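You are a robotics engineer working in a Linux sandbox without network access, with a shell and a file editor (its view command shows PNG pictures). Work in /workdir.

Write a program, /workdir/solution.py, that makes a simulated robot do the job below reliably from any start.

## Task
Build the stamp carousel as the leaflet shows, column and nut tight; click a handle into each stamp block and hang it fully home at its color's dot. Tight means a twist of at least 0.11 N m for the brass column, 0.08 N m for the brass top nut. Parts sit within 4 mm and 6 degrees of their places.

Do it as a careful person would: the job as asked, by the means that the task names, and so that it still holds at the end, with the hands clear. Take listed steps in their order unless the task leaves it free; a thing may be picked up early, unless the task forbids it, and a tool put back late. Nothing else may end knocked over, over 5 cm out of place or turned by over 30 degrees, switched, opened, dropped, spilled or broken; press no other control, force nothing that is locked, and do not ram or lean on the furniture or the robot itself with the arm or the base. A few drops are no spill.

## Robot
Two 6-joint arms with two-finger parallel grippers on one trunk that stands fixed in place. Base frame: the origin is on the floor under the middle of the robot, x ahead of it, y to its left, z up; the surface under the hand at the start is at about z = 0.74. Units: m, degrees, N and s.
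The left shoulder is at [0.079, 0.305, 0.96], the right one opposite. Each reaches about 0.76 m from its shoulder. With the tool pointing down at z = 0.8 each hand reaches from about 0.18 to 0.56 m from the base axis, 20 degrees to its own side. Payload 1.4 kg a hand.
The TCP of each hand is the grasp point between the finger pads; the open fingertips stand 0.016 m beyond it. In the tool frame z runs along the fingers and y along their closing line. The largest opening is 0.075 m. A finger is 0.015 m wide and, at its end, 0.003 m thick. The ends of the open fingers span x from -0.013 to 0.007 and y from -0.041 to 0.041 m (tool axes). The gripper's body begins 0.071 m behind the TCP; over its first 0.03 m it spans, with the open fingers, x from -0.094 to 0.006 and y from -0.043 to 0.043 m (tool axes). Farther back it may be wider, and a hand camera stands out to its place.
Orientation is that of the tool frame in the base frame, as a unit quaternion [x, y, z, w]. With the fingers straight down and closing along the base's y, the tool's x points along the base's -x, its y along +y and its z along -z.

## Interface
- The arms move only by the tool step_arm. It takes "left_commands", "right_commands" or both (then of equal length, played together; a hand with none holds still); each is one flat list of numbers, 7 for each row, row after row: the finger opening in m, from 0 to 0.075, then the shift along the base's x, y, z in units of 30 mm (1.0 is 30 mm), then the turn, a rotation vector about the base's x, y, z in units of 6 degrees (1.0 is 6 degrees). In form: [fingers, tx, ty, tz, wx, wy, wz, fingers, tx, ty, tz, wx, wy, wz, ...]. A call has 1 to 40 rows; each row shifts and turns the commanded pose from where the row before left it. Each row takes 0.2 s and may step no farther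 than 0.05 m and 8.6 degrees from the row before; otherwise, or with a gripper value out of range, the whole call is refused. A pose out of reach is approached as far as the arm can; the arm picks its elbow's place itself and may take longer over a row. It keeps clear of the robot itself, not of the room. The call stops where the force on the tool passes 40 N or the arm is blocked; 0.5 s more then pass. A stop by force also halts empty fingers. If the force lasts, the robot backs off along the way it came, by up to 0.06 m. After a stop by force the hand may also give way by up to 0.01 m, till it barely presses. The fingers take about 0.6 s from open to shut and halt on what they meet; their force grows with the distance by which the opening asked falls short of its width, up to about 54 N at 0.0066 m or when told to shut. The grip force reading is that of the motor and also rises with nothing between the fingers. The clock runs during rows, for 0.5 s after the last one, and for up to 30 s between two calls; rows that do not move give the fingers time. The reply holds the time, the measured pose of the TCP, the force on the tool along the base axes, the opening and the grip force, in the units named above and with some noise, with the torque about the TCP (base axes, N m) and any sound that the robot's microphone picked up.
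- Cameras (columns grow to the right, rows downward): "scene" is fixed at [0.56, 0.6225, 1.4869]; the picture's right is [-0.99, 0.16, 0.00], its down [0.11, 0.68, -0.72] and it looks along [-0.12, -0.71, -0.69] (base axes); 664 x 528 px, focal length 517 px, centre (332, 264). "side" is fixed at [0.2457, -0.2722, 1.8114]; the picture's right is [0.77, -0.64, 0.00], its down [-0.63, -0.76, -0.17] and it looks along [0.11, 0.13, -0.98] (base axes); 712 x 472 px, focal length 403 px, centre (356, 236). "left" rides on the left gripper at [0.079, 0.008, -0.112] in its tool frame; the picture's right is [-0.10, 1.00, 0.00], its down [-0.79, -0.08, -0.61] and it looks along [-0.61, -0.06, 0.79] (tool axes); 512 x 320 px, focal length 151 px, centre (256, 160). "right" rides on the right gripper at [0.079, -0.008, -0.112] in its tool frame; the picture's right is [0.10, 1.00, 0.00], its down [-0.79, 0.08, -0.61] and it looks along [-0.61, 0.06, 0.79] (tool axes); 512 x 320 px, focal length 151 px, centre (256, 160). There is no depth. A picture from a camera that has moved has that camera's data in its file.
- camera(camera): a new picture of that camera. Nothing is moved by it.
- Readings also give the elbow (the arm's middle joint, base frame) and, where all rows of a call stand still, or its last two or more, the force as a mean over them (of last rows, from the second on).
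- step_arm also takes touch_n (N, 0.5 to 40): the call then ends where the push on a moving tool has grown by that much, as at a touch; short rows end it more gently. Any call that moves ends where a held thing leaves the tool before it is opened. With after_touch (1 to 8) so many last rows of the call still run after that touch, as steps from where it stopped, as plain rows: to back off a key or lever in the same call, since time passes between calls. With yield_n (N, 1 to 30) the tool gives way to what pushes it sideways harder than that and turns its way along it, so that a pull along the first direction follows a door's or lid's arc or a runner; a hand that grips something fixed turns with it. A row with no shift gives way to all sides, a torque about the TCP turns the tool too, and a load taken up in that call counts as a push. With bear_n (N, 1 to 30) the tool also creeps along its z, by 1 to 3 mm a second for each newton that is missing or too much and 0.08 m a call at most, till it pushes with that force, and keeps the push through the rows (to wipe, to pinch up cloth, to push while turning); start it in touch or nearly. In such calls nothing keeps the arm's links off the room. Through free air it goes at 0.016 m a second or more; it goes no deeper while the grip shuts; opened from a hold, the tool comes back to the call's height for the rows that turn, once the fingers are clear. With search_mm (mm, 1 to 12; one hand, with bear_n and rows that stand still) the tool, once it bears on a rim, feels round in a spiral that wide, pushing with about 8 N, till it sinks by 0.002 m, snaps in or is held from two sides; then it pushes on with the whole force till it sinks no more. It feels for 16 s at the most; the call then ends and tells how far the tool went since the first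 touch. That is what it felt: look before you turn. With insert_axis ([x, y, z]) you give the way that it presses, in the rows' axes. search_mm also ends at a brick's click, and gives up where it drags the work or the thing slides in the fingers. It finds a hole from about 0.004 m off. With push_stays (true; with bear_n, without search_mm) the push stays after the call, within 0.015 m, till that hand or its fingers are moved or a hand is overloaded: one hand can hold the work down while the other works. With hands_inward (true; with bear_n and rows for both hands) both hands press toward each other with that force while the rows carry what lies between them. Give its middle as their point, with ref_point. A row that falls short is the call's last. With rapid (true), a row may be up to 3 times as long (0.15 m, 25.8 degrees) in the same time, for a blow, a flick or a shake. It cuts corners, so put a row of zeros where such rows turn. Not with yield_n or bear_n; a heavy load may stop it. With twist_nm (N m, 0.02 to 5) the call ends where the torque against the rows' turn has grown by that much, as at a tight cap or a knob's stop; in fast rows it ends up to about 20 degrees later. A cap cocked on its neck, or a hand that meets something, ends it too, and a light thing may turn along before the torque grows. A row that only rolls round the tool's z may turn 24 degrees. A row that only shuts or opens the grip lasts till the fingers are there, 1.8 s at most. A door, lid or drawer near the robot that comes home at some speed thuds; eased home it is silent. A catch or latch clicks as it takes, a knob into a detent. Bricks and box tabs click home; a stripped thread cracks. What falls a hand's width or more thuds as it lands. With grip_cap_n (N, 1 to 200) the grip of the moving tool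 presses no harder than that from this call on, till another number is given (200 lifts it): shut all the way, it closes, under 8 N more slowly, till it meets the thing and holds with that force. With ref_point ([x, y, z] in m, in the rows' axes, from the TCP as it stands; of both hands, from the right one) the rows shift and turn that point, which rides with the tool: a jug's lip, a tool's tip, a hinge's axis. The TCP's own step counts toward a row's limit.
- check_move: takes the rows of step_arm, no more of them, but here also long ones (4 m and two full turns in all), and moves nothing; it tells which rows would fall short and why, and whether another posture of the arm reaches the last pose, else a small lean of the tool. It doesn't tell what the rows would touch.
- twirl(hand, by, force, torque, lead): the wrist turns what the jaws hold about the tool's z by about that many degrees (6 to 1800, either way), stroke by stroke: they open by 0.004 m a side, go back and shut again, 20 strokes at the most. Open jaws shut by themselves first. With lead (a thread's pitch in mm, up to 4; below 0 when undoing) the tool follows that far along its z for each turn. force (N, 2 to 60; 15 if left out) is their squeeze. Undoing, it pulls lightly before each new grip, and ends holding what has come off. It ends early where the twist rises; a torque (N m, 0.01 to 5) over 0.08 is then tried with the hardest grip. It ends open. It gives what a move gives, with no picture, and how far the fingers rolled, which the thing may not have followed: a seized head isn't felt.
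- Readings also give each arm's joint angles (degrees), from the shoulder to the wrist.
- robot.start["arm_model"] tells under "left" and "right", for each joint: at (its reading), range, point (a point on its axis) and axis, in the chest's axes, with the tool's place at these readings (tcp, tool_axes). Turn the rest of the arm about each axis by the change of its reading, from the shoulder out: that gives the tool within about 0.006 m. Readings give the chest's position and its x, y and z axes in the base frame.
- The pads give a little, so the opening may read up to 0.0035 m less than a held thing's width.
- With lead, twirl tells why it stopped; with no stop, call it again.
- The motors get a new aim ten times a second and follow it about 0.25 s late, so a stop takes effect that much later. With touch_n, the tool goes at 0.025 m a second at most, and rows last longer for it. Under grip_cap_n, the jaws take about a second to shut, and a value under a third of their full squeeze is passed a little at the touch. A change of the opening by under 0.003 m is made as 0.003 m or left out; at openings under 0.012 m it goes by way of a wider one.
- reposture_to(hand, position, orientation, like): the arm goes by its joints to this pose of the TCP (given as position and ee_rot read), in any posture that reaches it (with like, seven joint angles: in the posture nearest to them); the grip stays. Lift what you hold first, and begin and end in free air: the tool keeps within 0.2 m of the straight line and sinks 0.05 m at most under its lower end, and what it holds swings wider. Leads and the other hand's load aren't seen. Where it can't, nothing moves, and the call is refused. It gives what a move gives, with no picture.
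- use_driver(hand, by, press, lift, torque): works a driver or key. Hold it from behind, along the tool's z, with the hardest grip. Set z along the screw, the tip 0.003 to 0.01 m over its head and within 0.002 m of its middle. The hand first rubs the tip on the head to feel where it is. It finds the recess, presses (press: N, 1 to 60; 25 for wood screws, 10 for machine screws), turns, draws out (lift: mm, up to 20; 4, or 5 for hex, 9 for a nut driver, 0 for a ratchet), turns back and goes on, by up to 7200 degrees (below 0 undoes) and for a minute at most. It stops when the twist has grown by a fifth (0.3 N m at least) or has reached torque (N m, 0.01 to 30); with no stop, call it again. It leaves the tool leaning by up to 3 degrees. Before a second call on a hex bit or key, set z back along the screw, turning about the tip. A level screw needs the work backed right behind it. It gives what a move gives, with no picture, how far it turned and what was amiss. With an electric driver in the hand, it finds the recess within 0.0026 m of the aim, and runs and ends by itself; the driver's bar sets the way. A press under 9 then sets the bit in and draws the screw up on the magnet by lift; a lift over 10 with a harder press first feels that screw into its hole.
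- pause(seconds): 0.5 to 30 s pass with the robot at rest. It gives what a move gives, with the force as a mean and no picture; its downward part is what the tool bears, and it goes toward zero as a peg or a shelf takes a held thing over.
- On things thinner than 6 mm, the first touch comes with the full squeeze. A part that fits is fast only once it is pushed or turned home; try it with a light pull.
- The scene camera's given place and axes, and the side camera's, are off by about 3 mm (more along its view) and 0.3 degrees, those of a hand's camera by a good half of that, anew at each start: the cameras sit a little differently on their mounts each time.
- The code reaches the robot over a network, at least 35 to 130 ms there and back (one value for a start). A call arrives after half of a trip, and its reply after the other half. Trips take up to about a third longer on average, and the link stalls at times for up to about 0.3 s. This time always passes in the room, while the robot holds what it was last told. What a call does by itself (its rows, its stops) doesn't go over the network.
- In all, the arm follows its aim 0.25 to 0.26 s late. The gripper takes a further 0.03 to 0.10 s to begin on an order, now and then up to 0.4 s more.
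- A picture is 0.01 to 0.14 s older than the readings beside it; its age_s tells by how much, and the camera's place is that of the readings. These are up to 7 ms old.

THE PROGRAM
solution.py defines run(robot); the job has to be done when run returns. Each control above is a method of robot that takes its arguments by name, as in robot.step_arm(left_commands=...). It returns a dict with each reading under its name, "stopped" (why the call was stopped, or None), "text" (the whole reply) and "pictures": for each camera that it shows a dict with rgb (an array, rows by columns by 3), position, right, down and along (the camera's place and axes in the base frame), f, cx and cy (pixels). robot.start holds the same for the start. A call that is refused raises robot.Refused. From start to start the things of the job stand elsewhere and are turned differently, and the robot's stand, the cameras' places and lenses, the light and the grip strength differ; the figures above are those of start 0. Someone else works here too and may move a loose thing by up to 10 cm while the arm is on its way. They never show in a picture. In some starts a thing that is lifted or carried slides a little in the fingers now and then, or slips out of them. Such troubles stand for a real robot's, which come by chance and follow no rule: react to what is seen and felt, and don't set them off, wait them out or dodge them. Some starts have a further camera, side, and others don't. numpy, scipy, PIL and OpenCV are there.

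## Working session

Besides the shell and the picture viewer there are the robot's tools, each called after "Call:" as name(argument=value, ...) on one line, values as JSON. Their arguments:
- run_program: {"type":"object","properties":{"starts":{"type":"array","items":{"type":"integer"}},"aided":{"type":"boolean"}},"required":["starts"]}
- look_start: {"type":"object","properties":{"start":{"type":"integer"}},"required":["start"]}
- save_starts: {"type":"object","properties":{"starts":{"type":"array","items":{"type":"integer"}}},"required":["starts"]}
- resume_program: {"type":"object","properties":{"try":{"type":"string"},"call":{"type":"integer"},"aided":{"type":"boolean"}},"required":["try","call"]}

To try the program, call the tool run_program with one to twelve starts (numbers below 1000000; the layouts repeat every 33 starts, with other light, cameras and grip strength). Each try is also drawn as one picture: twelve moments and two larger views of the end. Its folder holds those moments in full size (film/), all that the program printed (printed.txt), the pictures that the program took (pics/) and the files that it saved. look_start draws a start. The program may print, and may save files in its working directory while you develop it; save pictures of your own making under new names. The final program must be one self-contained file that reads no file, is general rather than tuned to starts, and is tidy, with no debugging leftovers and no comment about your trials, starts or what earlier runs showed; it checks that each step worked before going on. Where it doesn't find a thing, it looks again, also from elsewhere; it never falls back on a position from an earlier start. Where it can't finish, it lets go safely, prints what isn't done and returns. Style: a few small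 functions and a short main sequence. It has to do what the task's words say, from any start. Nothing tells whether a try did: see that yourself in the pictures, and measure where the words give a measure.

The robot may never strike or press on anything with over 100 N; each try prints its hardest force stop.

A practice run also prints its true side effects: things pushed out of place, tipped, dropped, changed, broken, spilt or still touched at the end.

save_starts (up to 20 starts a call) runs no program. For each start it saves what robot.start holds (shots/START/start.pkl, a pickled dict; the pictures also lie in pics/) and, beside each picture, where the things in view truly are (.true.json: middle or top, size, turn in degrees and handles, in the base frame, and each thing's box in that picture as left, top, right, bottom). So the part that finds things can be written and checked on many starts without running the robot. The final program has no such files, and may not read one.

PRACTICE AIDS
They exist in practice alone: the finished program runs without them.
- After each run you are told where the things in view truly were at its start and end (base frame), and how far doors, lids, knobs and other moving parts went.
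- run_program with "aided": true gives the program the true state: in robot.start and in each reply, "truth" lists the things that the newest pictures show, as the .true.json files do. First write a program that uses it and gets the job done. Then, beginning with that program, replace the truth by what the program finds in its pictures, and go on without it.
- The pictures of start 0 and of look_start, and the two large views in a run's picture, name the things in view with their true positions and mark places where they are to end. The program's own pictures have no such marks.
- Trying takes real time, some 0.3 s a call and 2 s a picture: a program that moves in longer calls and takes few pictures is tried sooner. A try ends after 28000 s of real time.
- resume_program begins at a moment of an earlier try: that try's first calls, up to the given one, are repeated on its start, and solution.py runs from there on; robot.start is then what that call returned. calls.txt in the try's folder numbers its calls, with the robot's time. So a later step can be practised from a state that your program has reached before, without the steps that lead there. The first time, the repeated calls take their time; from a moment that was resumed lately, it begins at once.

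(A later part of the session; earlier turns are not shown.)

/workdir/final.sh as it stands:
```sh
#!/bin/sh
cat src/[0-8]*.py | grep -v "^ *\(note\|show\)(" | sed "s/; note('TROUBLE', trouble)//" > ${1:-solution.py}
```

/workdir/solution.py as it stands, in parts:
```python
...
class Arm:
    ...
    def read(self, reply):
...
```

Call:
run_program(starts=[227,260,293,230,263,237,245,252,285,234,247], aided=true)

```text
start 227: the program ran to its end; ended at 95 s after 31 calls; force stops 0; side effects: none; picture: runs/042_start227/film.png
truly, at the start (base frame, m): carousel foot middle [0.505, -0.059, 0.755], turned -154.0 degrees; slotted wheel middle [0.729, -0.494, 0.751], turned 38.0 degrees; red stamp block middle [0.685, 0.119, 0.75], turned 174.0 degrees; orange stamp block middle [0.502, 0.258, 0.75], turned -167.0 degrees; yellow stamp block middle [0.693, -0.001, 0.75], turned -5.0 degrees; green stamp block middle [0.458, 0.096, 0.75], turned -151.0 degrees; blue stamp block middle [0.61, 0.109, 0.75], turned -98.0 degrees; purple stamp block middle [0.567, 0.274, 0.75], turned 129.0 degrees; brass column middle [0.643, -0.164, 0.754], turned 91.0 degrees; brass top nut middle [0.546, -0.539, 0.752], turned 125.0 degrees; stamp handle middle [0.435, -0.19, 0.752], turned -40.0 degrees; stamp handle middle [0.433, -0.315, 0.774], turned -87.0 degrees; stamp handle middle [0.435, -0.37, 0.774], turned -87.0 degrees; stamp handle middle [0.572, -0.215, 0.752], turned -141.0 degrees; stamp handle middle [0.488, -0.312, 0.774], turned -87.0 degrees; stamp handle middle [0.584, -0.389, 0.752], turned -105.0 degrees
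truly, at the end (base frame, m): carousel foot middle [0.505, -0.059, 0.755], turned -154.0 degrees; slotted wheel middle [0.745, -0.496, 0.751], turned 38.0 degrees; red stamp block middle [0.685, 0.119, 0.75], turned 174.0 degrees; orange stamp block middle [0.502, 0.258, 0.75], turned -167.0 degrees; yellow stamp block middle [0.693, -0.001, 0.75], turned -5.0 degrees; green stamp block middle [0.458, 0.096, 0.75], turned -151.0 degrees; blue stamp block middle [0.61, 0.109, 0.75], turned -98.0 degrees; purple stamp block middle [0.567, 0.274, 0.75], turned 129.0 degrees; brass column middle [0.643, -0.164, 0.754], turned 91.0 degrees; brass top nut middle [0.546, -0.539, 0.752], turned 125.0 degrees; stamp handle middle [0.435, -0.19, 0.752], turned -40.0 degrees; stamp handle middle [0.433, -0.315, 0.774], turned -87.0 degrees; stamp handle middle [0.435, -0.37, 0.774], turned -87.0 degrees; stamp handle middle [0.572, -0.215, 0.752], turned -141.0 degrees; stamp handle middle [0.488, -0.312, 0.774], turned -87.0 degrees; stamp handle middle [0.584, -0.389, 0.752], turned -105.0 degrees
wheel [ 729.1 -505.3  743.1] span 0.700
   measured wheel [ 728.8 -503.9  742.4] [-0.003  0.001  1.   ] 0.68 tilt 56 room 4.1
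   measured wheel [ 730.2 -501.5  742.2] [ 0.005 -0.003  1.   ] 0.33 tilt 56 room 2.7
  TROUBLE the right hand missed its hold

start 260: the program ran to its end; ended at 132 s after 57 calls; force stops 0; side effects: wj carousel wheel is still touched; picture: runs/042_start260/film.png
truly, at the start (base frame, m): carousel foot middle [0.505, -0.059, 0.755], turned -154.0 degrees; slotted wheel middle [0.729, -0.494, 0.751], turned 38.0 degrees; red stamp block middle [0.685, 0.119, 0.75], turned 174.0 degrees; orange stamp block middle [0.502, 0.258, 0.75], turned -167.0 degrees; yellow stamp block middle [0.693, -0.001, 0.75], turned -5.0 degrees; green stamp block middle [0.458, 0.096, 0.75], turned -151.0 degrees; blue stamp block middle [0.61, 0.109, 0.75], turned -98.0 degrees; purple stamp block middle [0.567, 0.274, 0.75], turned 129.0 degrees; brass column middle [0.643, -0.164, 0.754], turned 91.0 degrees; brass top nut middle [0.546, -0.539, 0.752], turned 125.0 degrees; stamp handle middle [0.435, -0.19, 0.752], turned -40.0 degrees; stamp handle middle [0.433, -0.315, 0.774], turned -87.0 degrees; stamp handle middle [0.435, -0.37, 0.774], turned -87.0 degrees; stamp handle middle [0.572, -0.215, 0.752], turned -141.0 degrees; stamp handle middle [0.488, -0.312, 0.774], turned -87.0 degrees; stamp handle middle [0.584, -0.389, 0.752], turned -105.0 degrees
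truly, at the end (base frame, m): carousel foot middle [0.505, -0.059, 0.755], turned -154.0 degrees; slotted wheel middle [0.449, -0.494, 0.787], turned 14.0 degrees; red stamp block middle [0.685, 0.119, 0.75], turned 174.0 degrees; orange stamp block middle [0.502, 0.258, 0.75], turned -167.0 degrees; yellow stamp block middle [0.693, -0.001, 0.75], turned -5.0 degrees; green stamp block middle [0.458, 0.096, 0.75], turned -151.0 degrees; blue stamp block middle [0.61, 0.109, 0.75], turned -98.0 degrees; purple stamp block middle [0.567, 0.274, 0.75], turned 129.0 degrees; brass column middle [0.643, -0.164, 0.754], turned 91.0 degrees; brass top nut middle [0.546, -0.539, 0.752], turned 125.0 degrees; stamp handle middle [0.435, -0.19, 0.752], turned -40.0 degrees; stamp handle middle [0.433, -0.315, 0.774], turned -87.0 degrees; stamp handle middle [0.435, -0.37, 0.774], turned -87.0 degrees; stamp handle middle [0.572, -0.215, 0.752], turned -141.0 degrees; stamp handle middle [0.488, -0.312, 0.774], turned -87.0 degrees; stamp handle middle [0.584, -0.389, 0.752], turned -105.0 degrees
wheel [ 729.9 -501.2  743.3] span 0.699
   measured wheel [ 733.2 -501.   740.8] [-0.005 -0.003  1.   ] 0.70 tilt 56 room 4.2
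   measured wheel [ 733.4 -498.3  741.3] [-0.003 -0.     1.   ] 0.58 tilt 56 room 4.3
   measured wheel [ 453.6 -501.5  741.5] [ 0.001 -0.005  1.   ] 0.79 tilt 30 room 36.0
   measured wheel [ 453.1 -501.3  742. ] [ 0.002 -0.005  1.   ] 0.78 tilt 30 room 36.0
held 0.0255
wheel [ 450.5 -499.7  778.2] span 0.439

start 293: the program ran to its end; ended at 82 s after 26 calls; force stops 0; side effects: none; picture: runs/042_start293/film.png
truly, at the start (base frame, m): carousel foot middle [0.505, -0.059, 0.755], turned -154.0 degrees; slotted wheel middle [0.729, -0.494, 0.751], turned 38.0 degrees; red stamp block middle [0.685, 0.119, 0.75], turned 174.0 degrees; orange stamp block middle [0.502, 0.258, 0.75], turned -167.0 degrees; yellow stamp block middle [0.693, -0.001, 0.75], turned -5.0 degrees; green stamp block middle [0.458, 0.096, 0.75], turned -151.0 degrees; blue stamp block middle [0.61, 0.109, 0.75], turned -98.0 degrees; purple stamp block middle [0.567, 0.274, 0.75], turned 129.0 degrees; brass column middle [0.643, -0.164, 0.754], turned 91.0 degrees; brass top nut middle [0.546, -0.539, 0.752], turned 125.0 degrees; stamp handle middle [0.435, -0.19, 0.752], turned -40.0 degrees; stamp handle middle [0.433, -0.315, 0.774], turned -87.0 degrees; stamp handle middle [0.435, -0.37, 0.774], turned -87.0 degrees; stamp handle middle [0.572, -0.215, 0.752], turned -141.0 degrees; stamp handle middle [0.488, -0.312, 0.774], turned -87.0 degrees; stamp handle middle [0.584, -0.389, 0.752], turned -105.0 degrees
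truly, at the end (base frame, m): carousel foot middle [0.505, -0.059, 0.755], turned -154.0 degrees; slotted wheel middle [0.729, -0.494, 0.751], turned 38.0 degrees; red stamp block middle [0.685, 0.119, 0.75], turned 174.0 degrees; orange stamp block middle [0.502, 0.258, 0.75], turned -167.0 degrees; yellow stamp block middle [0.693, -0.001, 0.75], turned -5.0 degrees; green stamp block middle [0.458, 0.096, 0.75], turned -151.0 degrees; blue stamp block middle [0.61, 0.109, 0.75], turned -98.0 degrees; purple stamp block middle [0.567, 0.274, 0.75], turned 129.0 degrees; brass column middle [0.643, -0.164, 0.754], turned 91.0 degrees; brass top nut middle [0.546, -0.539, 0.752], turned 125.0 degrees; stamp handle middle [0.435, -0.19, 0.752], turned -40.0 degrees; stamp handle middle [0.433, -0.315, 0.774], turned -87.0 degrees; stamp handle middle [0.435, -0.37, 0.774], turned -87.0 degrees; stamp handle middle [0.572, -0.215, 0.752], turned -141.0 degrees; stamp handle middle [0.488, -0.312, 0.774], turned -87.0 degrees; stamp handle middle [0.584, -0.389, 0.752], turned -105.0 degrees
wheel [ 733.9 -503.4  743.3] span 0.704
   measured wheel [ 739.2 -504.5  746. ] [-0.006  0.002  1.   ] 0.64 tilt 56 room -0.5
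  TROUBLE the wheel is not where it should be

start 230: the program ran to its end; ended at 96 s after 35 calls; force stops 0; side effects: none; picture: runs/042_start230/film.png
truly, at the start (base frame, m): carousel foot middle [0.516, -0.151, 0.755], turned 111.0 degrees; slotted wheel middle [0.729, -0.484, 0.751], turned 0.0 degrees; red stamp block middle [0.635, 0.091, 0.75], turned -98.0 degrees; orange stamp block middle [0.502, 0.257, 0.75], turned -24.0 degrees; yellow stamp block middle [0.575, 0.046, 0.75], turned -74.0 degrees; green stamp block middle [0.551, -0.019, 0.75], turned 57.0 degrees; blue stamp block middle [0.422, 0.049, 0.75], turned -119.0 degrees; purple stamp block middle [0.704, 0.255, 0.75], turned 33.0 degrees; brass column middle [0.679, -0.121, 0.754], turned 103.0 degrees; brass top nut middle [0.525, -0.536, 0.752], turned -43.0 degrees; stamp handle middle [0.442, -0.305, 0.774], turned -90.0 degrees; stamp handle middle [0.398, -0.371, 0.755], turned -150.0 degrees; stamp handle middle [0.403, -0.525, 0.752], turned -26.0 degrees; stamp handle middle [0.583, -0.302, 0.752], turned 96.0 degrees; stamp handle middle [0.498, -0.36, 0.774], turned -90.0 degrees; stamp handle middle [0.47, -0.539, 0.752], turned 74.0 degrees
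truly, at the end (base frame, m): carousel foot middle [0.516, -0.151, 0.755], turned 111.0 degrees; slotted wheel middle [0.694, -0.469, 0.751], turned 15.0 degrees; red stamp block middle [0.635, 0.091, 0.75], turned -98.0 degrees; orange stamp block middle [0.502, 0.257, 0.75], turned -24.0 degrees; yellow stamp block middle [0.575, 0.046, 0.75], turned -74.0 degrees; green stamp block middle [0.551, -0.019, 0.75], turned 57.0 degrees; blue stamp block middle [0.422, 0.049, 0.75], turned -119.0 degrees; purple stamp block middle [0.704, 0.255, 0.75], turned 33.0 degrees; brass column middle [0.679, -0.121, 0.754], turned 103.0 degrees; brass top nut middle [0.525, -0.536, 0.752], turned -43.0 degrees; stamp handle middle [0.442, -0.305, 0.774], turned -90.0 degrees; stamp handle middle [0.398, -0.371, 0.755], turned -150.0 degrees; stamp handle middle [0.403, -0.525, 0.752], turned -26.0 degrees; stamp handle middle [0.583, -0.302, 0.752], turned 96.0 degrees; stamp handle middle [0.498, -0.36, 0.774], turned -90.0 degrees; stamp handle middle [0.47, -0.539, 0.752], turned 74.0 degrees
wheel [ 729.5 -485.5  742.8] span 0.695
   measured wheel [ 729.3 -486.4  742.6] [-0.001  0.002  1.   ] 0.65 tilt 53 room 8.8
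   measured wheel [ 729.2 -486.4  743.1] [-0.002  0.006  1.   ] 0.46 tilt 53 room 9.0
  TROUBLE the right arm stopped: stopped in row 6 (right hand): the held thing left the tool; the commanded pose is now the measured one

start 263: the program ran to its end; ended at 122 s after 53 calls; force stops 0; side effects: wj carousel wheel is still touched; picture: runs/042_start263/film.png
truly, at the start (base frame, m): carousel foot middle [0.516, -0.151, 0.755], turned 111.0 degrees; slotted wheel middle [0.729, -0.484, 0.751], turned 0.0 degrees; red stamp block middle [0.635, 0.091, 0.75], turned -98.0 degrees; orange stamp block middle [0.502, 0.257, 0.75], turned -24.0 degrees; yellow stamp block middle [0.575, 0.046, 0.75], turned -74.0 degrees; green stamp block middle [0.551, -0.019, 0.75], turned 57.0 degrees; blue stamp block middle [0.422, 0.049, 0.75], turned -119.0 degrees; purple stamp block middle [0.704, 0.255, 0.75], turned 33.0 degrees; brass column middle [0.679, -0.121, 0.754], turned 103.0 degrees; brass top nut middle [0.525, -0.536, 0.752], turned -43.0 degrees; stamp handle middle [0.442, -0.305, 0.774], turned -90.0 degrees; stamp handle middle [0.398, -0.371, 0.755], turned -150.0 degrees; stamp handle middle [0.403, -0.525, 0.752], turned -26.0 degrees; stamp handle middle [0.583, -0.302, 0.752], turned 96.0 degrees; stamp handle middle [0.498, -0.36, 0.774], turned -90.0 degrees; stamp handle middle [0.47, -0.539, 0.752], turned 74.0 degrees
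truly, at the end (base frame, m): carousel foot middle [0.516, -0.151, 0.755], turned 111.0 degrees; slotted wheel middle [0.435, -0.655, 0.783], turned -24.0 degrees; red stamp block middle [0.635, 0.091, 0.75], turned -98.0 degrees; orange stamp block middle [0.502, 0.257, 0.75], turned -24.0 degrees; yellow stamp block middle [0.575, 0.046, 0.75], turned -74.0 degrees; green stamp block middle [0.551, -0.019, 0.75], turned 57.0 degrees; blue stamp block middle [0.422, 0.049, 0.75], turned -119.0 degrees; purple stamp block middle [0.704, 0.255, 0.75], turned 33.0 degrees; brass column middle [0.679, -0.121, 0.754], turned 103.0 degrees; brass top nut middle [0.525, -0.536, 0.752], turned -43.0 degrees; stamp handle middle [0.442, -0.305, 0.774], turned -90.0 degrees; stamp handle middle [0.398, -0.371, 0.755], turned -150.0 degrees; stamp handle middle [0.403, -0.525, 0.752], turned -26.0 degrees; stamp handle middle [0.583, -0.302, 0.752], turned 96.0 degrees; stamp handle middle [0.498, -0.36, 0.774], turned -90.0 degrees; stamp handle middle [0.47, -0.539, 0.752], turned 74.0 degrees
wheel [ 730.1 -482.9  743.4] span 0.694
   measured wheel [ 735.6 -479.1  742.5] [-0.001  0.002  1.   ] 0.71 tilt 53 room 7.4
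   measured wheel [ 735.7 -479.4  743. ] [-0.002  0.004  1.   ] 0.45 tilt 53 room 7.4
   measured wheel [ 437.9 -655.5  744.2] [0.006 0.007 1.   ] 0.75 tilt 30 room 26.4
   measured wheel [ 438.  -655.9  744.1] [0.008 0.006 1.   ] 0.74 tilt 30 room 26.3
held 0.0272
wheel [ 434.5 -653.2  777.1] span 0.515

start 237: the program ran to its end; ended at 126 s after 54 calls; force stops 0; side effects: wj carousel wheel is still touched; picture: runs/042_start237/film.png
truly, at the start (base frame, m): carousel foot middle [0.625, -0.121, 0.755], turned -79.0 degrees; slotted wheel middle [0.735, -0.414, 0.751], turned -65.0 degrees; red stamp block middle [0.658, 0.04, 0.75], turned 118.0 degrees; orange stamp block middle [0.404, 0.221, 0.75], turned -4.0 degrees; yellow stamp block middle [0.474, -0.071, 0.75], turned 98.0 degrees; green stamp block middle [0.486, 0.034, 0.75], turned 146.0 degrees; blue stamp block middle [0.574, 0.129, 0.75], turned -135.0 degrees; purple stamp block middle [0.635, 0.257, 0.75], turned -152.0 degrees; brass column middle [0.445, -0.165, 0.753], turned 111.0 degrees; brass top nut middle [0.518, -0.602, 0.752], turned -113.0 degrees; stamp handle middle [0.406, -0.053, 0.752], turned -58.0 degrees; stamp handle middle [0.394, -0.257, 0.752], turned 71.0 degrees; stamp handle middle [0.365, -0.394, 0.752], turned 127.0 degrees; stamp handle middle [0.514, -0.105, 0.751], turned 174.0 degrees; stamp handle middle [0.521, -0.309, 0.774], turned -86.0 degrees; stamp handle middle [0.525, -0.363, 0.774], turned -86.0 degrees
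truly, at the end (base frame, m): carousel foot middle [0.625, -0.121, 0.755], turned -79.0 degrees; slotted wheel middle [0.445, -0.505, 0.784], turned -93.0 degrees; red stamp block middle [0.658, 0.04, 0.75], turned 118.0 degrees; orange stamp block middle [0.404, 0.221, 0.75], turned -4.0 degrees; yellow stamp block middle [0.474, -0.071, 0.75], turned 98.0 degrees; green stamp block middle [0.486, 0.034, 0.75], turned 146.0 degrees; blue stamp block middle [0.574, 0.129, 0.75], turned -135.0 degrees; purple stamp block middle [0.635, 0.257, 0.75], turned -152.0 degrees; brass column middle [0.445, -0.165, 0.753], turned 111.0 degrees; brass top nut middle [0.518, -0.602, 0.752], turned -113.0 degrees; stamp handle middle [0.406, -0.053, 0.752], turned -58.0 degrees; stamp handle middle [0.394, -0.257, 0.752], turned 71.0 degrees; stamp handle middle [0.365, -0.394, 0.752], turned 127.0 degrees; stamp handle middle [0.514, -0.105, 0.751], turned 174.0 degrees; stamp handle middle [0.521, -0.309, 0.774], turned -86.0 degrees; stamp handle middle [0.525, -0.363, 0.774], turned -86.0 degrees
wheel [ 737.3 -412.3  742.4] span 0.687
   measured wheel [ 740.7 -410.6  741.7] [0.005 0.002 1.   ] 0.69 tilt 53 room 9.4
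   measured wheel [ 740.1 -409.9  741.5] [0.009 0.    1.   ] 0.36 tilt 53 room 9.2
   measured wheel [ 449.7 -504.3  743.5] [0.007 0.    1.   ] 0.81 tilt 30 room 36.3
   measured wheel [ 449.3 -503.5  743.8] [0.009 0.    1.   ] 0.78 tilt 30 room 36.4
held 0.027
wheel [ 445.3 -503.4  777.7] span 0.436

start 245: the program ran to its end; ended at 115 s after 52 calls; force stops 0; side effects: wj carousel wheel is still touched; picture: runs/042_start245/film.png
truly, at the start (base frame, m): carousel foot middle [0.376, -0.184, 0.755], turned -146.0 degrees; slotted wheel middle [0.685, -0.524, 0.751], turned -110.0 degrees; red stamp block middle [0.559, 0.083, 0.75], turned -43.0 degrees; orange stamp block middle [0.432, 0.208, 0.75], turned -128.0 degrees; yellow stamp block middle [0.541, -0.169, 0.75], turned -74.0 degrees; green stamp block middle [0.466, -0.019, 0.75], turned 7.0 degrees; blue stamp block middle [0.343, 0.077, 0.75], turned 101.0 degrees; purple stamp block middle [0.577, 0.252, 0.75], turned -54.0 degrees; brass column middle [0.643, -0.163, 0.754], turned 157.0 degrees; brass top nut middle [0.549, -0.436, 0.752], turned 117.0 degrees; stamp handle middle [0.355, -0.32, 0.752], turned -72.0 degrees; stamp handle middle [0.392, -0.41, 0.774], turned -90.0 degrees; stamp handle middle [0.321, -0.448, 0.752], turned -46.0 degrees; stamp handle middle [0.561, -0.369, 0.752], turned 44.0 degrees; stamp handle middle [0.448, -0.41, 0.774], turned -90.0 degrees; stamp handle middle [0.476, -0.527, 0.752], turned 33.0 degrees
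truly, at the end (base frame, m): carousel foot middle [0.376, -0.184, 0.755], turned -146.0 degrees; slotted wheel middle [0.405, -0.644, 0.783], turned -143.0 degrees; red stamp block middle [0.559, 0.083, 0.75], turned -43.0 degrees; orange stamp block middle [0.432, 0.208, 0.75], turned -128.0 degrees; yellow stamp block middle [0.541, -0.169, 0.75], turned -74.0 degrees; green stamp block middle [0.466, -0.019, 0.75], turned 7.0 degrees; blue stamp block middle [0.343, 0.077, 0.75], turned 101.0 degrees; purple stamp block middle [0.577, 0.252, 0.75], turned -54.0 degrees; brass column middle [0.643, -0.163, 0.754], turned 157.0 degrees; brass top nut middle [0.549, -0.436, 0.752], turned 117.0 degrees; stamp handle middle [0.355, -0.32, 0.752], turned -72.0 degrees; stamp handle middle [0.392, -0.41, 0.774], turned -90.0 degrees; stamp handle middle [0.321, -0.448, 0.752], turned -46.0 degrees; stamp handle middle [0.561, -0.369, 0.752], turned 44.0 degrees; stamp handle middle [0.448, -0.41, 0.774], turned -90.0 degrees; stamp handle middle [0.476, -0.527, 0.752], turned 33.0 degrees
wheel [ 685.  -522.1  742.9] span 0.663
   measured wheel [ 688.1 -522.2  742.4] [ 0.002 -0.001  1.   ] 0.72 tilt 50 room 13.9
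   measured wheel [ 687.7 -521.2  742.1] [0.006 0.001 1.   ] 0.56 tilt 50 room 13.9
   measured wheel [ 408.2 -646.2  743.2] [0.004 0.003 1.   ] 0.86 tilt 10 room 16.3
   measured wheel [ 408.5 -644.8  743. ] [0.006 0.002 1.   ] 0.84 tilt 10 room 16.4
held 0.0257
wheel [ 406.1 -641.7  775.5] span 0.487

start 252: the program ran to its end; ended at 87 s after 28 calls; force stops 0; side effects: none; picture: runs/042_start252/film.png
truly, at the start (base frame, m): carousel foot middle [0.556, -0.212, 0.755], turned 46.0 degrees; slotted wheel middle [0.617, -0.593, 0.751], turned -60.0 degrees; red stamp block middle [0.567, 0.139, 0.75], turned 131.0 degrees; orange stamp block middle [0.404, 0.112, 0.75], turned -141.0 degrees; yellow stamp block middle [0.587, 0.001, 0.75], turned 45.0 degrees; green stamp block middle [0.519, -0.039, 0.75], turned 91.0 degrees; blue stamp block middle [0.37, 0.038, 0.75], turned -158.0 degrees; purple stamp block middle [0.677, 0.234, 0.75], turned -104.0 degrees; brass column middle [0.698, -0.038, 0.754], turned -46.0 degrees; brass top nut middle [0.467, -0.565, 0.752], turned -28.0 degrees; stamp handle middle [0.417, -0.274, 0.752], turned -107.0 degrees; stamp handle middle [0.354, -0.37, 0.751], turned 121.0 degrees; stamp handle middle [0.362, -0.536, 0.752], turned -61.0 degrees; stamp handle middle [0.493, -0.362, 0.751], turned -31.0 degrees; stamp handle middle [0.448, -0.41, 0.774], turned -90.0 degrees; stamp handle middle [0.461, -0.497, 0.757], turned -124.0 degrees
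truly, at the end (base frame, m): carousel foot middle [0.556, -0.212, 0.755], turned 46.0 degrees; slotted wheel middle [0.617, -0.593, 0.751], turned -60.0 degrees; red stamp block middle [0.567, 0.139, 0.75], turned 131.0 degrees; orange stamp block middle [0.404, 0.112, 0.75], turned -141.0 degrees; yellow stamp block middle [0.587, 0.001, 0.75], turned 45.0 degrees; green stamp block middle [0.519, -0.039, 0.75], turned 91.0 degrees; blue stamp block middle [0.37, 0.038, 0.75], turned -158.0 degrees; purple stamp block middle [0.677, 0.234, 0.75], turned -104.0 degrees; brass column middle [0.693, -0.042, 0.753], turned -134.0 degrees; brass top nut middle [0.467, -0.565, 0.752], turned -28.0 degrees; stamp handle middle [0.417, -0.274, 0.752], turned -107.0 degrees; stamp handle middle [0.354, -0.37, 0.751], turned 121.0 degrees; stamp handle middle [0.362, -0.536, 0.752], turned -61.0 degrees; stamp handle middle [0.493, -0.362, 0.751], turned -31.0 degrees; stamp handle middle [0.448, -0.41, 0.774], turned -90.0 degrees; stamp handle middle [0.461, -0.497, 0.757], turned -124.0 degrees
column [686.8 -25.7 753.7] span 0.684
  TROUBLE the right arm stopped: stopped in row 5 (right hand): the arm was blocked (hand on something outside); the commanded pose is now the measured one

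start 285: the program ran to its end; ended at 88 s after 28 calls; force stops 0; side effects: none; picture: runs/042_start285/film.png
truly, at the start (base frame, m): carousel foot middle [0.556, -0.212, 0.755], turned 46.0 degrees; slotted wheel middle [0.617, -0.593, 0.751], turned -60.0 degrees; red stamp block middle [0.567, 0.139, 0.75], turned 131.0 degrees; orange stamp block middle [0.404, 0.112, 0.75], turned -141.0 degrees; yellow stamp block middle [0.587, 0.001, 0.75], turned 45.0 degrees; green stamp block middle [0.519, -0.039, 0.75], turned 91.0 degrees; blue stamp block middle [0.37, 0.038, 0.75], turned -158.0 degrees; purple stamp block middle [0.677, 0.234, 0.75], turned -104.0 degrees; brass column middle [0.698, -0.038, 0.754], turned -46.0 degrees; brass top nut middle [0.467, -0.565, 0.752], turned -28.0 degrees; stamp handle middle [0.417, -0.274, 0.752], turned -107.0 degrees; stamp handle middle [0.354, -0.37, 0.751], turned 121.0 degrees; stamp handle middle [0.362, -0.536, 0.752], turned -61.0 degrees; stamp handle middle [0.493, -0.362, 0.751], turned -31.0 degrees; stamp handle middle [0.448, -0.41, 0.774], turned -90.0 degrees; stamp handle middle [0.461, -0.497, 0.757], turned -124.0 degrees
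truly, at the end (base frame, m): carousel foot middle [0.556, -0.212, 0.755], turned 46.0 degrees; slotted wheel middle [0.617, -0.593, 0.751], turned -60.0 degrees; red stamp block middle [0.567, 0.139, 0.75], turned 131.0 degrees; orange stamp block middle [0.404, 0.112, 0.75], turned -141.0 degrees; yellow stamp block middle [0.587, 0.001, 0.75], turned 45.0 degrees; green stamp block middle [0.519, -0.039, 0.75], turned 91.0 degrees; blue stamp block middle [0.37, 0.038, 0.75], turned -158.0 degrees; purple stamp block middle [0.677, 0.234, 0.75], turned -104.0 degrees; brass column middle [0.694, -0.041, 0.753], turned -134.0 degrees; brass top nut middle [0.467, -0.565, 0.752], turned -28.0 degrees; stamp handle middle [0.417, -0.274, 0.752], turned -107.0 degrees; stamp handle middle [0.354, -0.37, 0.751], turned 121.0 degrees; stamp handle middle [0.362, -0.536, 0.752], turned -61.0 degrees; stamp handle middle [0.493, -0.362, 0.751], turned -31.0 degrees; stamp handle middle [0.448, -0.41, 0.774], turned -90.0 degrees; stamp handle middle [0.461, -0.497, 0.757], turned -124.0 degrees
column [686.6 -25.2 753.2] span 0.684
  TROUBLE the right arm stopped: stopped in row 5 (right hand): the arm was blocked (hand on something outside); the commanded pose is now the measured one

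start 234: the program ran to its end; ended at 97 s after 31 calls; force stops 0; side effects: none; picture: runs/042_start234/film.png
truly, at the start (base frame, m): carousel foot middle [0.453, -0.177, 0.755], turned 78.0 degrees; slotted wheel middle [0.598, -0.613, 0.751], turned 107.0 degrees; red stamp block middle [0.616, 0.015, 0.75], turned 79.0 degrees; orange stamp block middle [0.493, 0.085, 0.75], turned 122.0 degrees; yellow stamp block middle [0.656, -0.099, 0.75], turned -62.0 degrees; green stamp block middle [0.52, -0.012, 0.75], turned -107.0 degrees; blue stamp block middle [0.422, 0.005, 0.75], turned 49.0 degrees; purple stamp block middle [0.672, 0.177, 0.75], turned -141.0 degrees; brass column middle [0.687, -0.217, 0.754], turned -133.0 degrees; brass top nut middle [0.454, -0.566, 0.752], turned 51.0 degrees; stamp handle middle [0.324, -0.241, 0.752], turned 97.0 degrees; stamp handle middle [0.351, -0.339, 0.751], turned 160.0 degrees; stamp handle middle [0.335, -0.427, 0.752], turned 98.0 degrees; stamp handle middle [0.538, -0.375, 0.752], turned -28.0 degrees; stamp handle middle [0.448, -0.41, 0.774], turned -90.0 degrees; stamp handle middle [0.372, -0.498, 0.752], turned -20.0 degrees
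truly, at the end (base frame, m): carousel foot middle [0.453, -0.177, 0.755], turned 78.0 degrees; slotted wheel middle [0.598, -0.613, 0.751], turned 107.0 degrees; red stamp block middle [0.616, 0.015, 0.75], turned 79.0 degrees; orange stamp block middle [0.493, 0.085, 0.75], turned 122.0 degrees; yellow stamp block middle [0.656, -0.099, 0.75], turned -62.0 degrees; green stamp block middle [0.52, -0.012, 0.75], turned -107.0 degrees; blue stamp block middle [0.422, 0.005, 0.75], turned 49.0 degrees; purple stamp block middle [0.672, 0.177, 0.75], turned -141.0 degrees; brass column middle [0.667, -0.227, 0.753], turned 134.0 degrees; brass top nut middle [0.454, -0.566, 0.752], turned 51.0 degrees; stamp handle middle [0.324, -0.241, 0.752], turned 97.0 degrees; stamp handle middle [0.351, -0.339, 0.751], turned 160.0 degrees; stamp handle middle [0.335, -0.427, 0.752], turned 98.0 degrees; stamp handle middle [0.538, -0.375, 0.752], turned -28.0 degrees; stamp handle middle [0.448, -0.41, 0.774], turned -90.0 degrees; stamp handle middle [0.372, -0.498, 0.752], turned -20.0 degrees
column [ 696.2 -203.7  754. ] span 0.644
   pressing [ 693.6 -209.   759.1] lean 50 F [-2.3 -1.6  9.6] w 0.0055
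   dragged [ 658.  -241.2  759.4] lean 51 F [2.5 2.6 4.6] w 0.0055

start 247: the program ran to its end; ended at 96 s after 31 calls; force stops 0; side effects: none; picture: runs/042_start247/film.png
truly, at the start (base frame, m): carousel foot middle [0.346, -0.148, 0.755], turned -177.0 degrees; slotted wheel middle [0.58, -0.346, 0.751], turned -2.0 degrees; red stamp block middle [0.601, 0.09, 0.75], turned 7.0 degrees; orange stamp block middle [0.379, 0.29, 0.75], turned 55.0 degrees; yellow stamp block middle [0.479, 0.042, 0.75], turned -63.0 degrees; green stamp block middle [0.329, -0.032, 0.75], turned -66.0 degrees; blue stamp block middle [0.389, 0.034, 0.75], turned -179.0 degrees; purple stamp block middle [0.572, 0.252, 0.75], turned 170.0 degrees; brass column middle [0.631, -0.07, 0.754], turned -145.0 degrees; brass top nut middle [0.567, -0.546, 0.752], turned -26.0 degrees; stamp handle middle [0.301, -0.32, 0.752], turned -89.0 degrees; stamp handle middle [0.284, -0.394, 0.752], turned 131.0 degrees; stamp handle middle [0.361, -0.571, 0.752], turned 33.0 degrees; stamp handle middle [0.398, -0.305, 0.774], turned -90.0 degrees; stamp handle middle [0.444, -0.372, 0.752], turned 107.0 degrees; stamp handle middle [0.462, -0.501, 0.752], turned -59.0 degrees
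truly, at the end (base frame, m): carousel foot middle [0.346, -0.148, 0.755], turned -177.0 degrees; slotted wheel middle [0.58, -0.346, 0.751], turned -2.0 degrees; red stamp block middle [0.601, 0.09, 0.75], turned 7.0 degrees; orange stamp block middle [0.379, 0.29, 0.75], turned 55.0 degrees; yellow stamp block middle [0.479, 0.042, 0.75], turned -63.0 degrees; green stamp block middle [0.329, -0.032, 0.75], turned -66.0 degrees; blue stamp block middle [0.389, 0.034, 0.75], turned -179.0 degrees; purple stamp block middle [0.572, 0.252, 0.75], turned 170.0 degrees; brass column middle [0.619, -0.083, 0.753], turned -57.0 degrees; brass top nut middle [0.567, -0.546, 0.752], turned -26.0 degrees; stamp handle middle [0.301, -0.32, 0.752], turned -89.0 degrees; stamp handle middle [0.284, -0.394, 0.752], turned 131.0 degrees; stamp handle middle [0.361, -0.571, 0.752], turned 33.0 degrees; stamp handle middle [0.398, -0.305, 0.774], turned -90.0 degrees; stamp handle middle [0.444, -0.372, 0.752], turned 107.0 degrees; stamp handle middle [0.462, -0.501, 0.752], turned -59.0 degrees
column [644.6 -61.7 753.5] span 0.631
   pressing [648.2 -64.4 761.8] lean 51 F [-2.1 -1.3  9.1] w 0.006
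   dragged [603.5 -93.9 762.6] lean 52 F [4.1 2.2 5.1] w 0.0057
```

```bash
cd /workdir && cp -r src old/src_run042 && cp old/src_run039/*.py src/ && ./final.sh && cmp solution.py old/final_039.py && echo identical
python - <<'E'
import ast,re
s=open('/workdir/solution.py').read(); ast.parse(s)
import solution
print('lines',s.count('\n'),'run' in dir(solution))
print('leftovers',re.findall(r'\b(?:note|show|mm|open|np\.load|pickle\.\w+|imread)\(|truth|practice|start \d+|trial',s))
print([l.strip() for l in s.splitlines() if 'print(' in l]); print([l for l in s.splitlines() if l.startswith(('import','from'))])
E
ls runs/039_start224; for d in runs/039_start*; do echo $d $(grep -c Trouble $d/printed.txt) $(grep -c 'Not done' $d/printed.txt); done; head -12 solution.py
```

```text
identical
lines 2133 True
leftovers []
["print('Trouble:', trouble)", "print('Not done:', '; '.join(name for name, _ in todo))"]
['from functools import lru_cache, partial', 'from itertools import product', 'import cv2', 'import numpy as np', 'from scipy.spatial import ConvexHull, cKDTree', 'from scipy.spatial.transform import Rotation']
calls.txt
film
film.png
pics
printed.txt
solution.py
runs/039_start224 3 0
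runs/039_start225 0 0
runs/039_start226 2 0
runs/039_start227 12 1
runs/039_start228 3 0
runs/039_start229 0 0
runs/039_start230 12 1
runs/039_start231 15 1
runs/039_start232 6 0
runs/039_start233 1 0
"""Builds the stamp carousel with two arms.

The hands' true poses come from matching the table's wood grain in the hand cameras against the
scene camera.  Parts are found by colour and measured by fitting their turned outlines to edges.
Poses are 4 x 4 matrices; a part's z runs up its axis from its bottom.
"""
from functools import lru_cache, partial
from itertools import product

import cv2
import numpy as np
from scipy.spatial import ConvexHull, cKDTree
```

```bash
cd /workdir && cmp solution.py runs/039_start224/solution.py && echo "same file as in the last ten unaided tries"
```

```text
same file as in the last ten unaided tries
```

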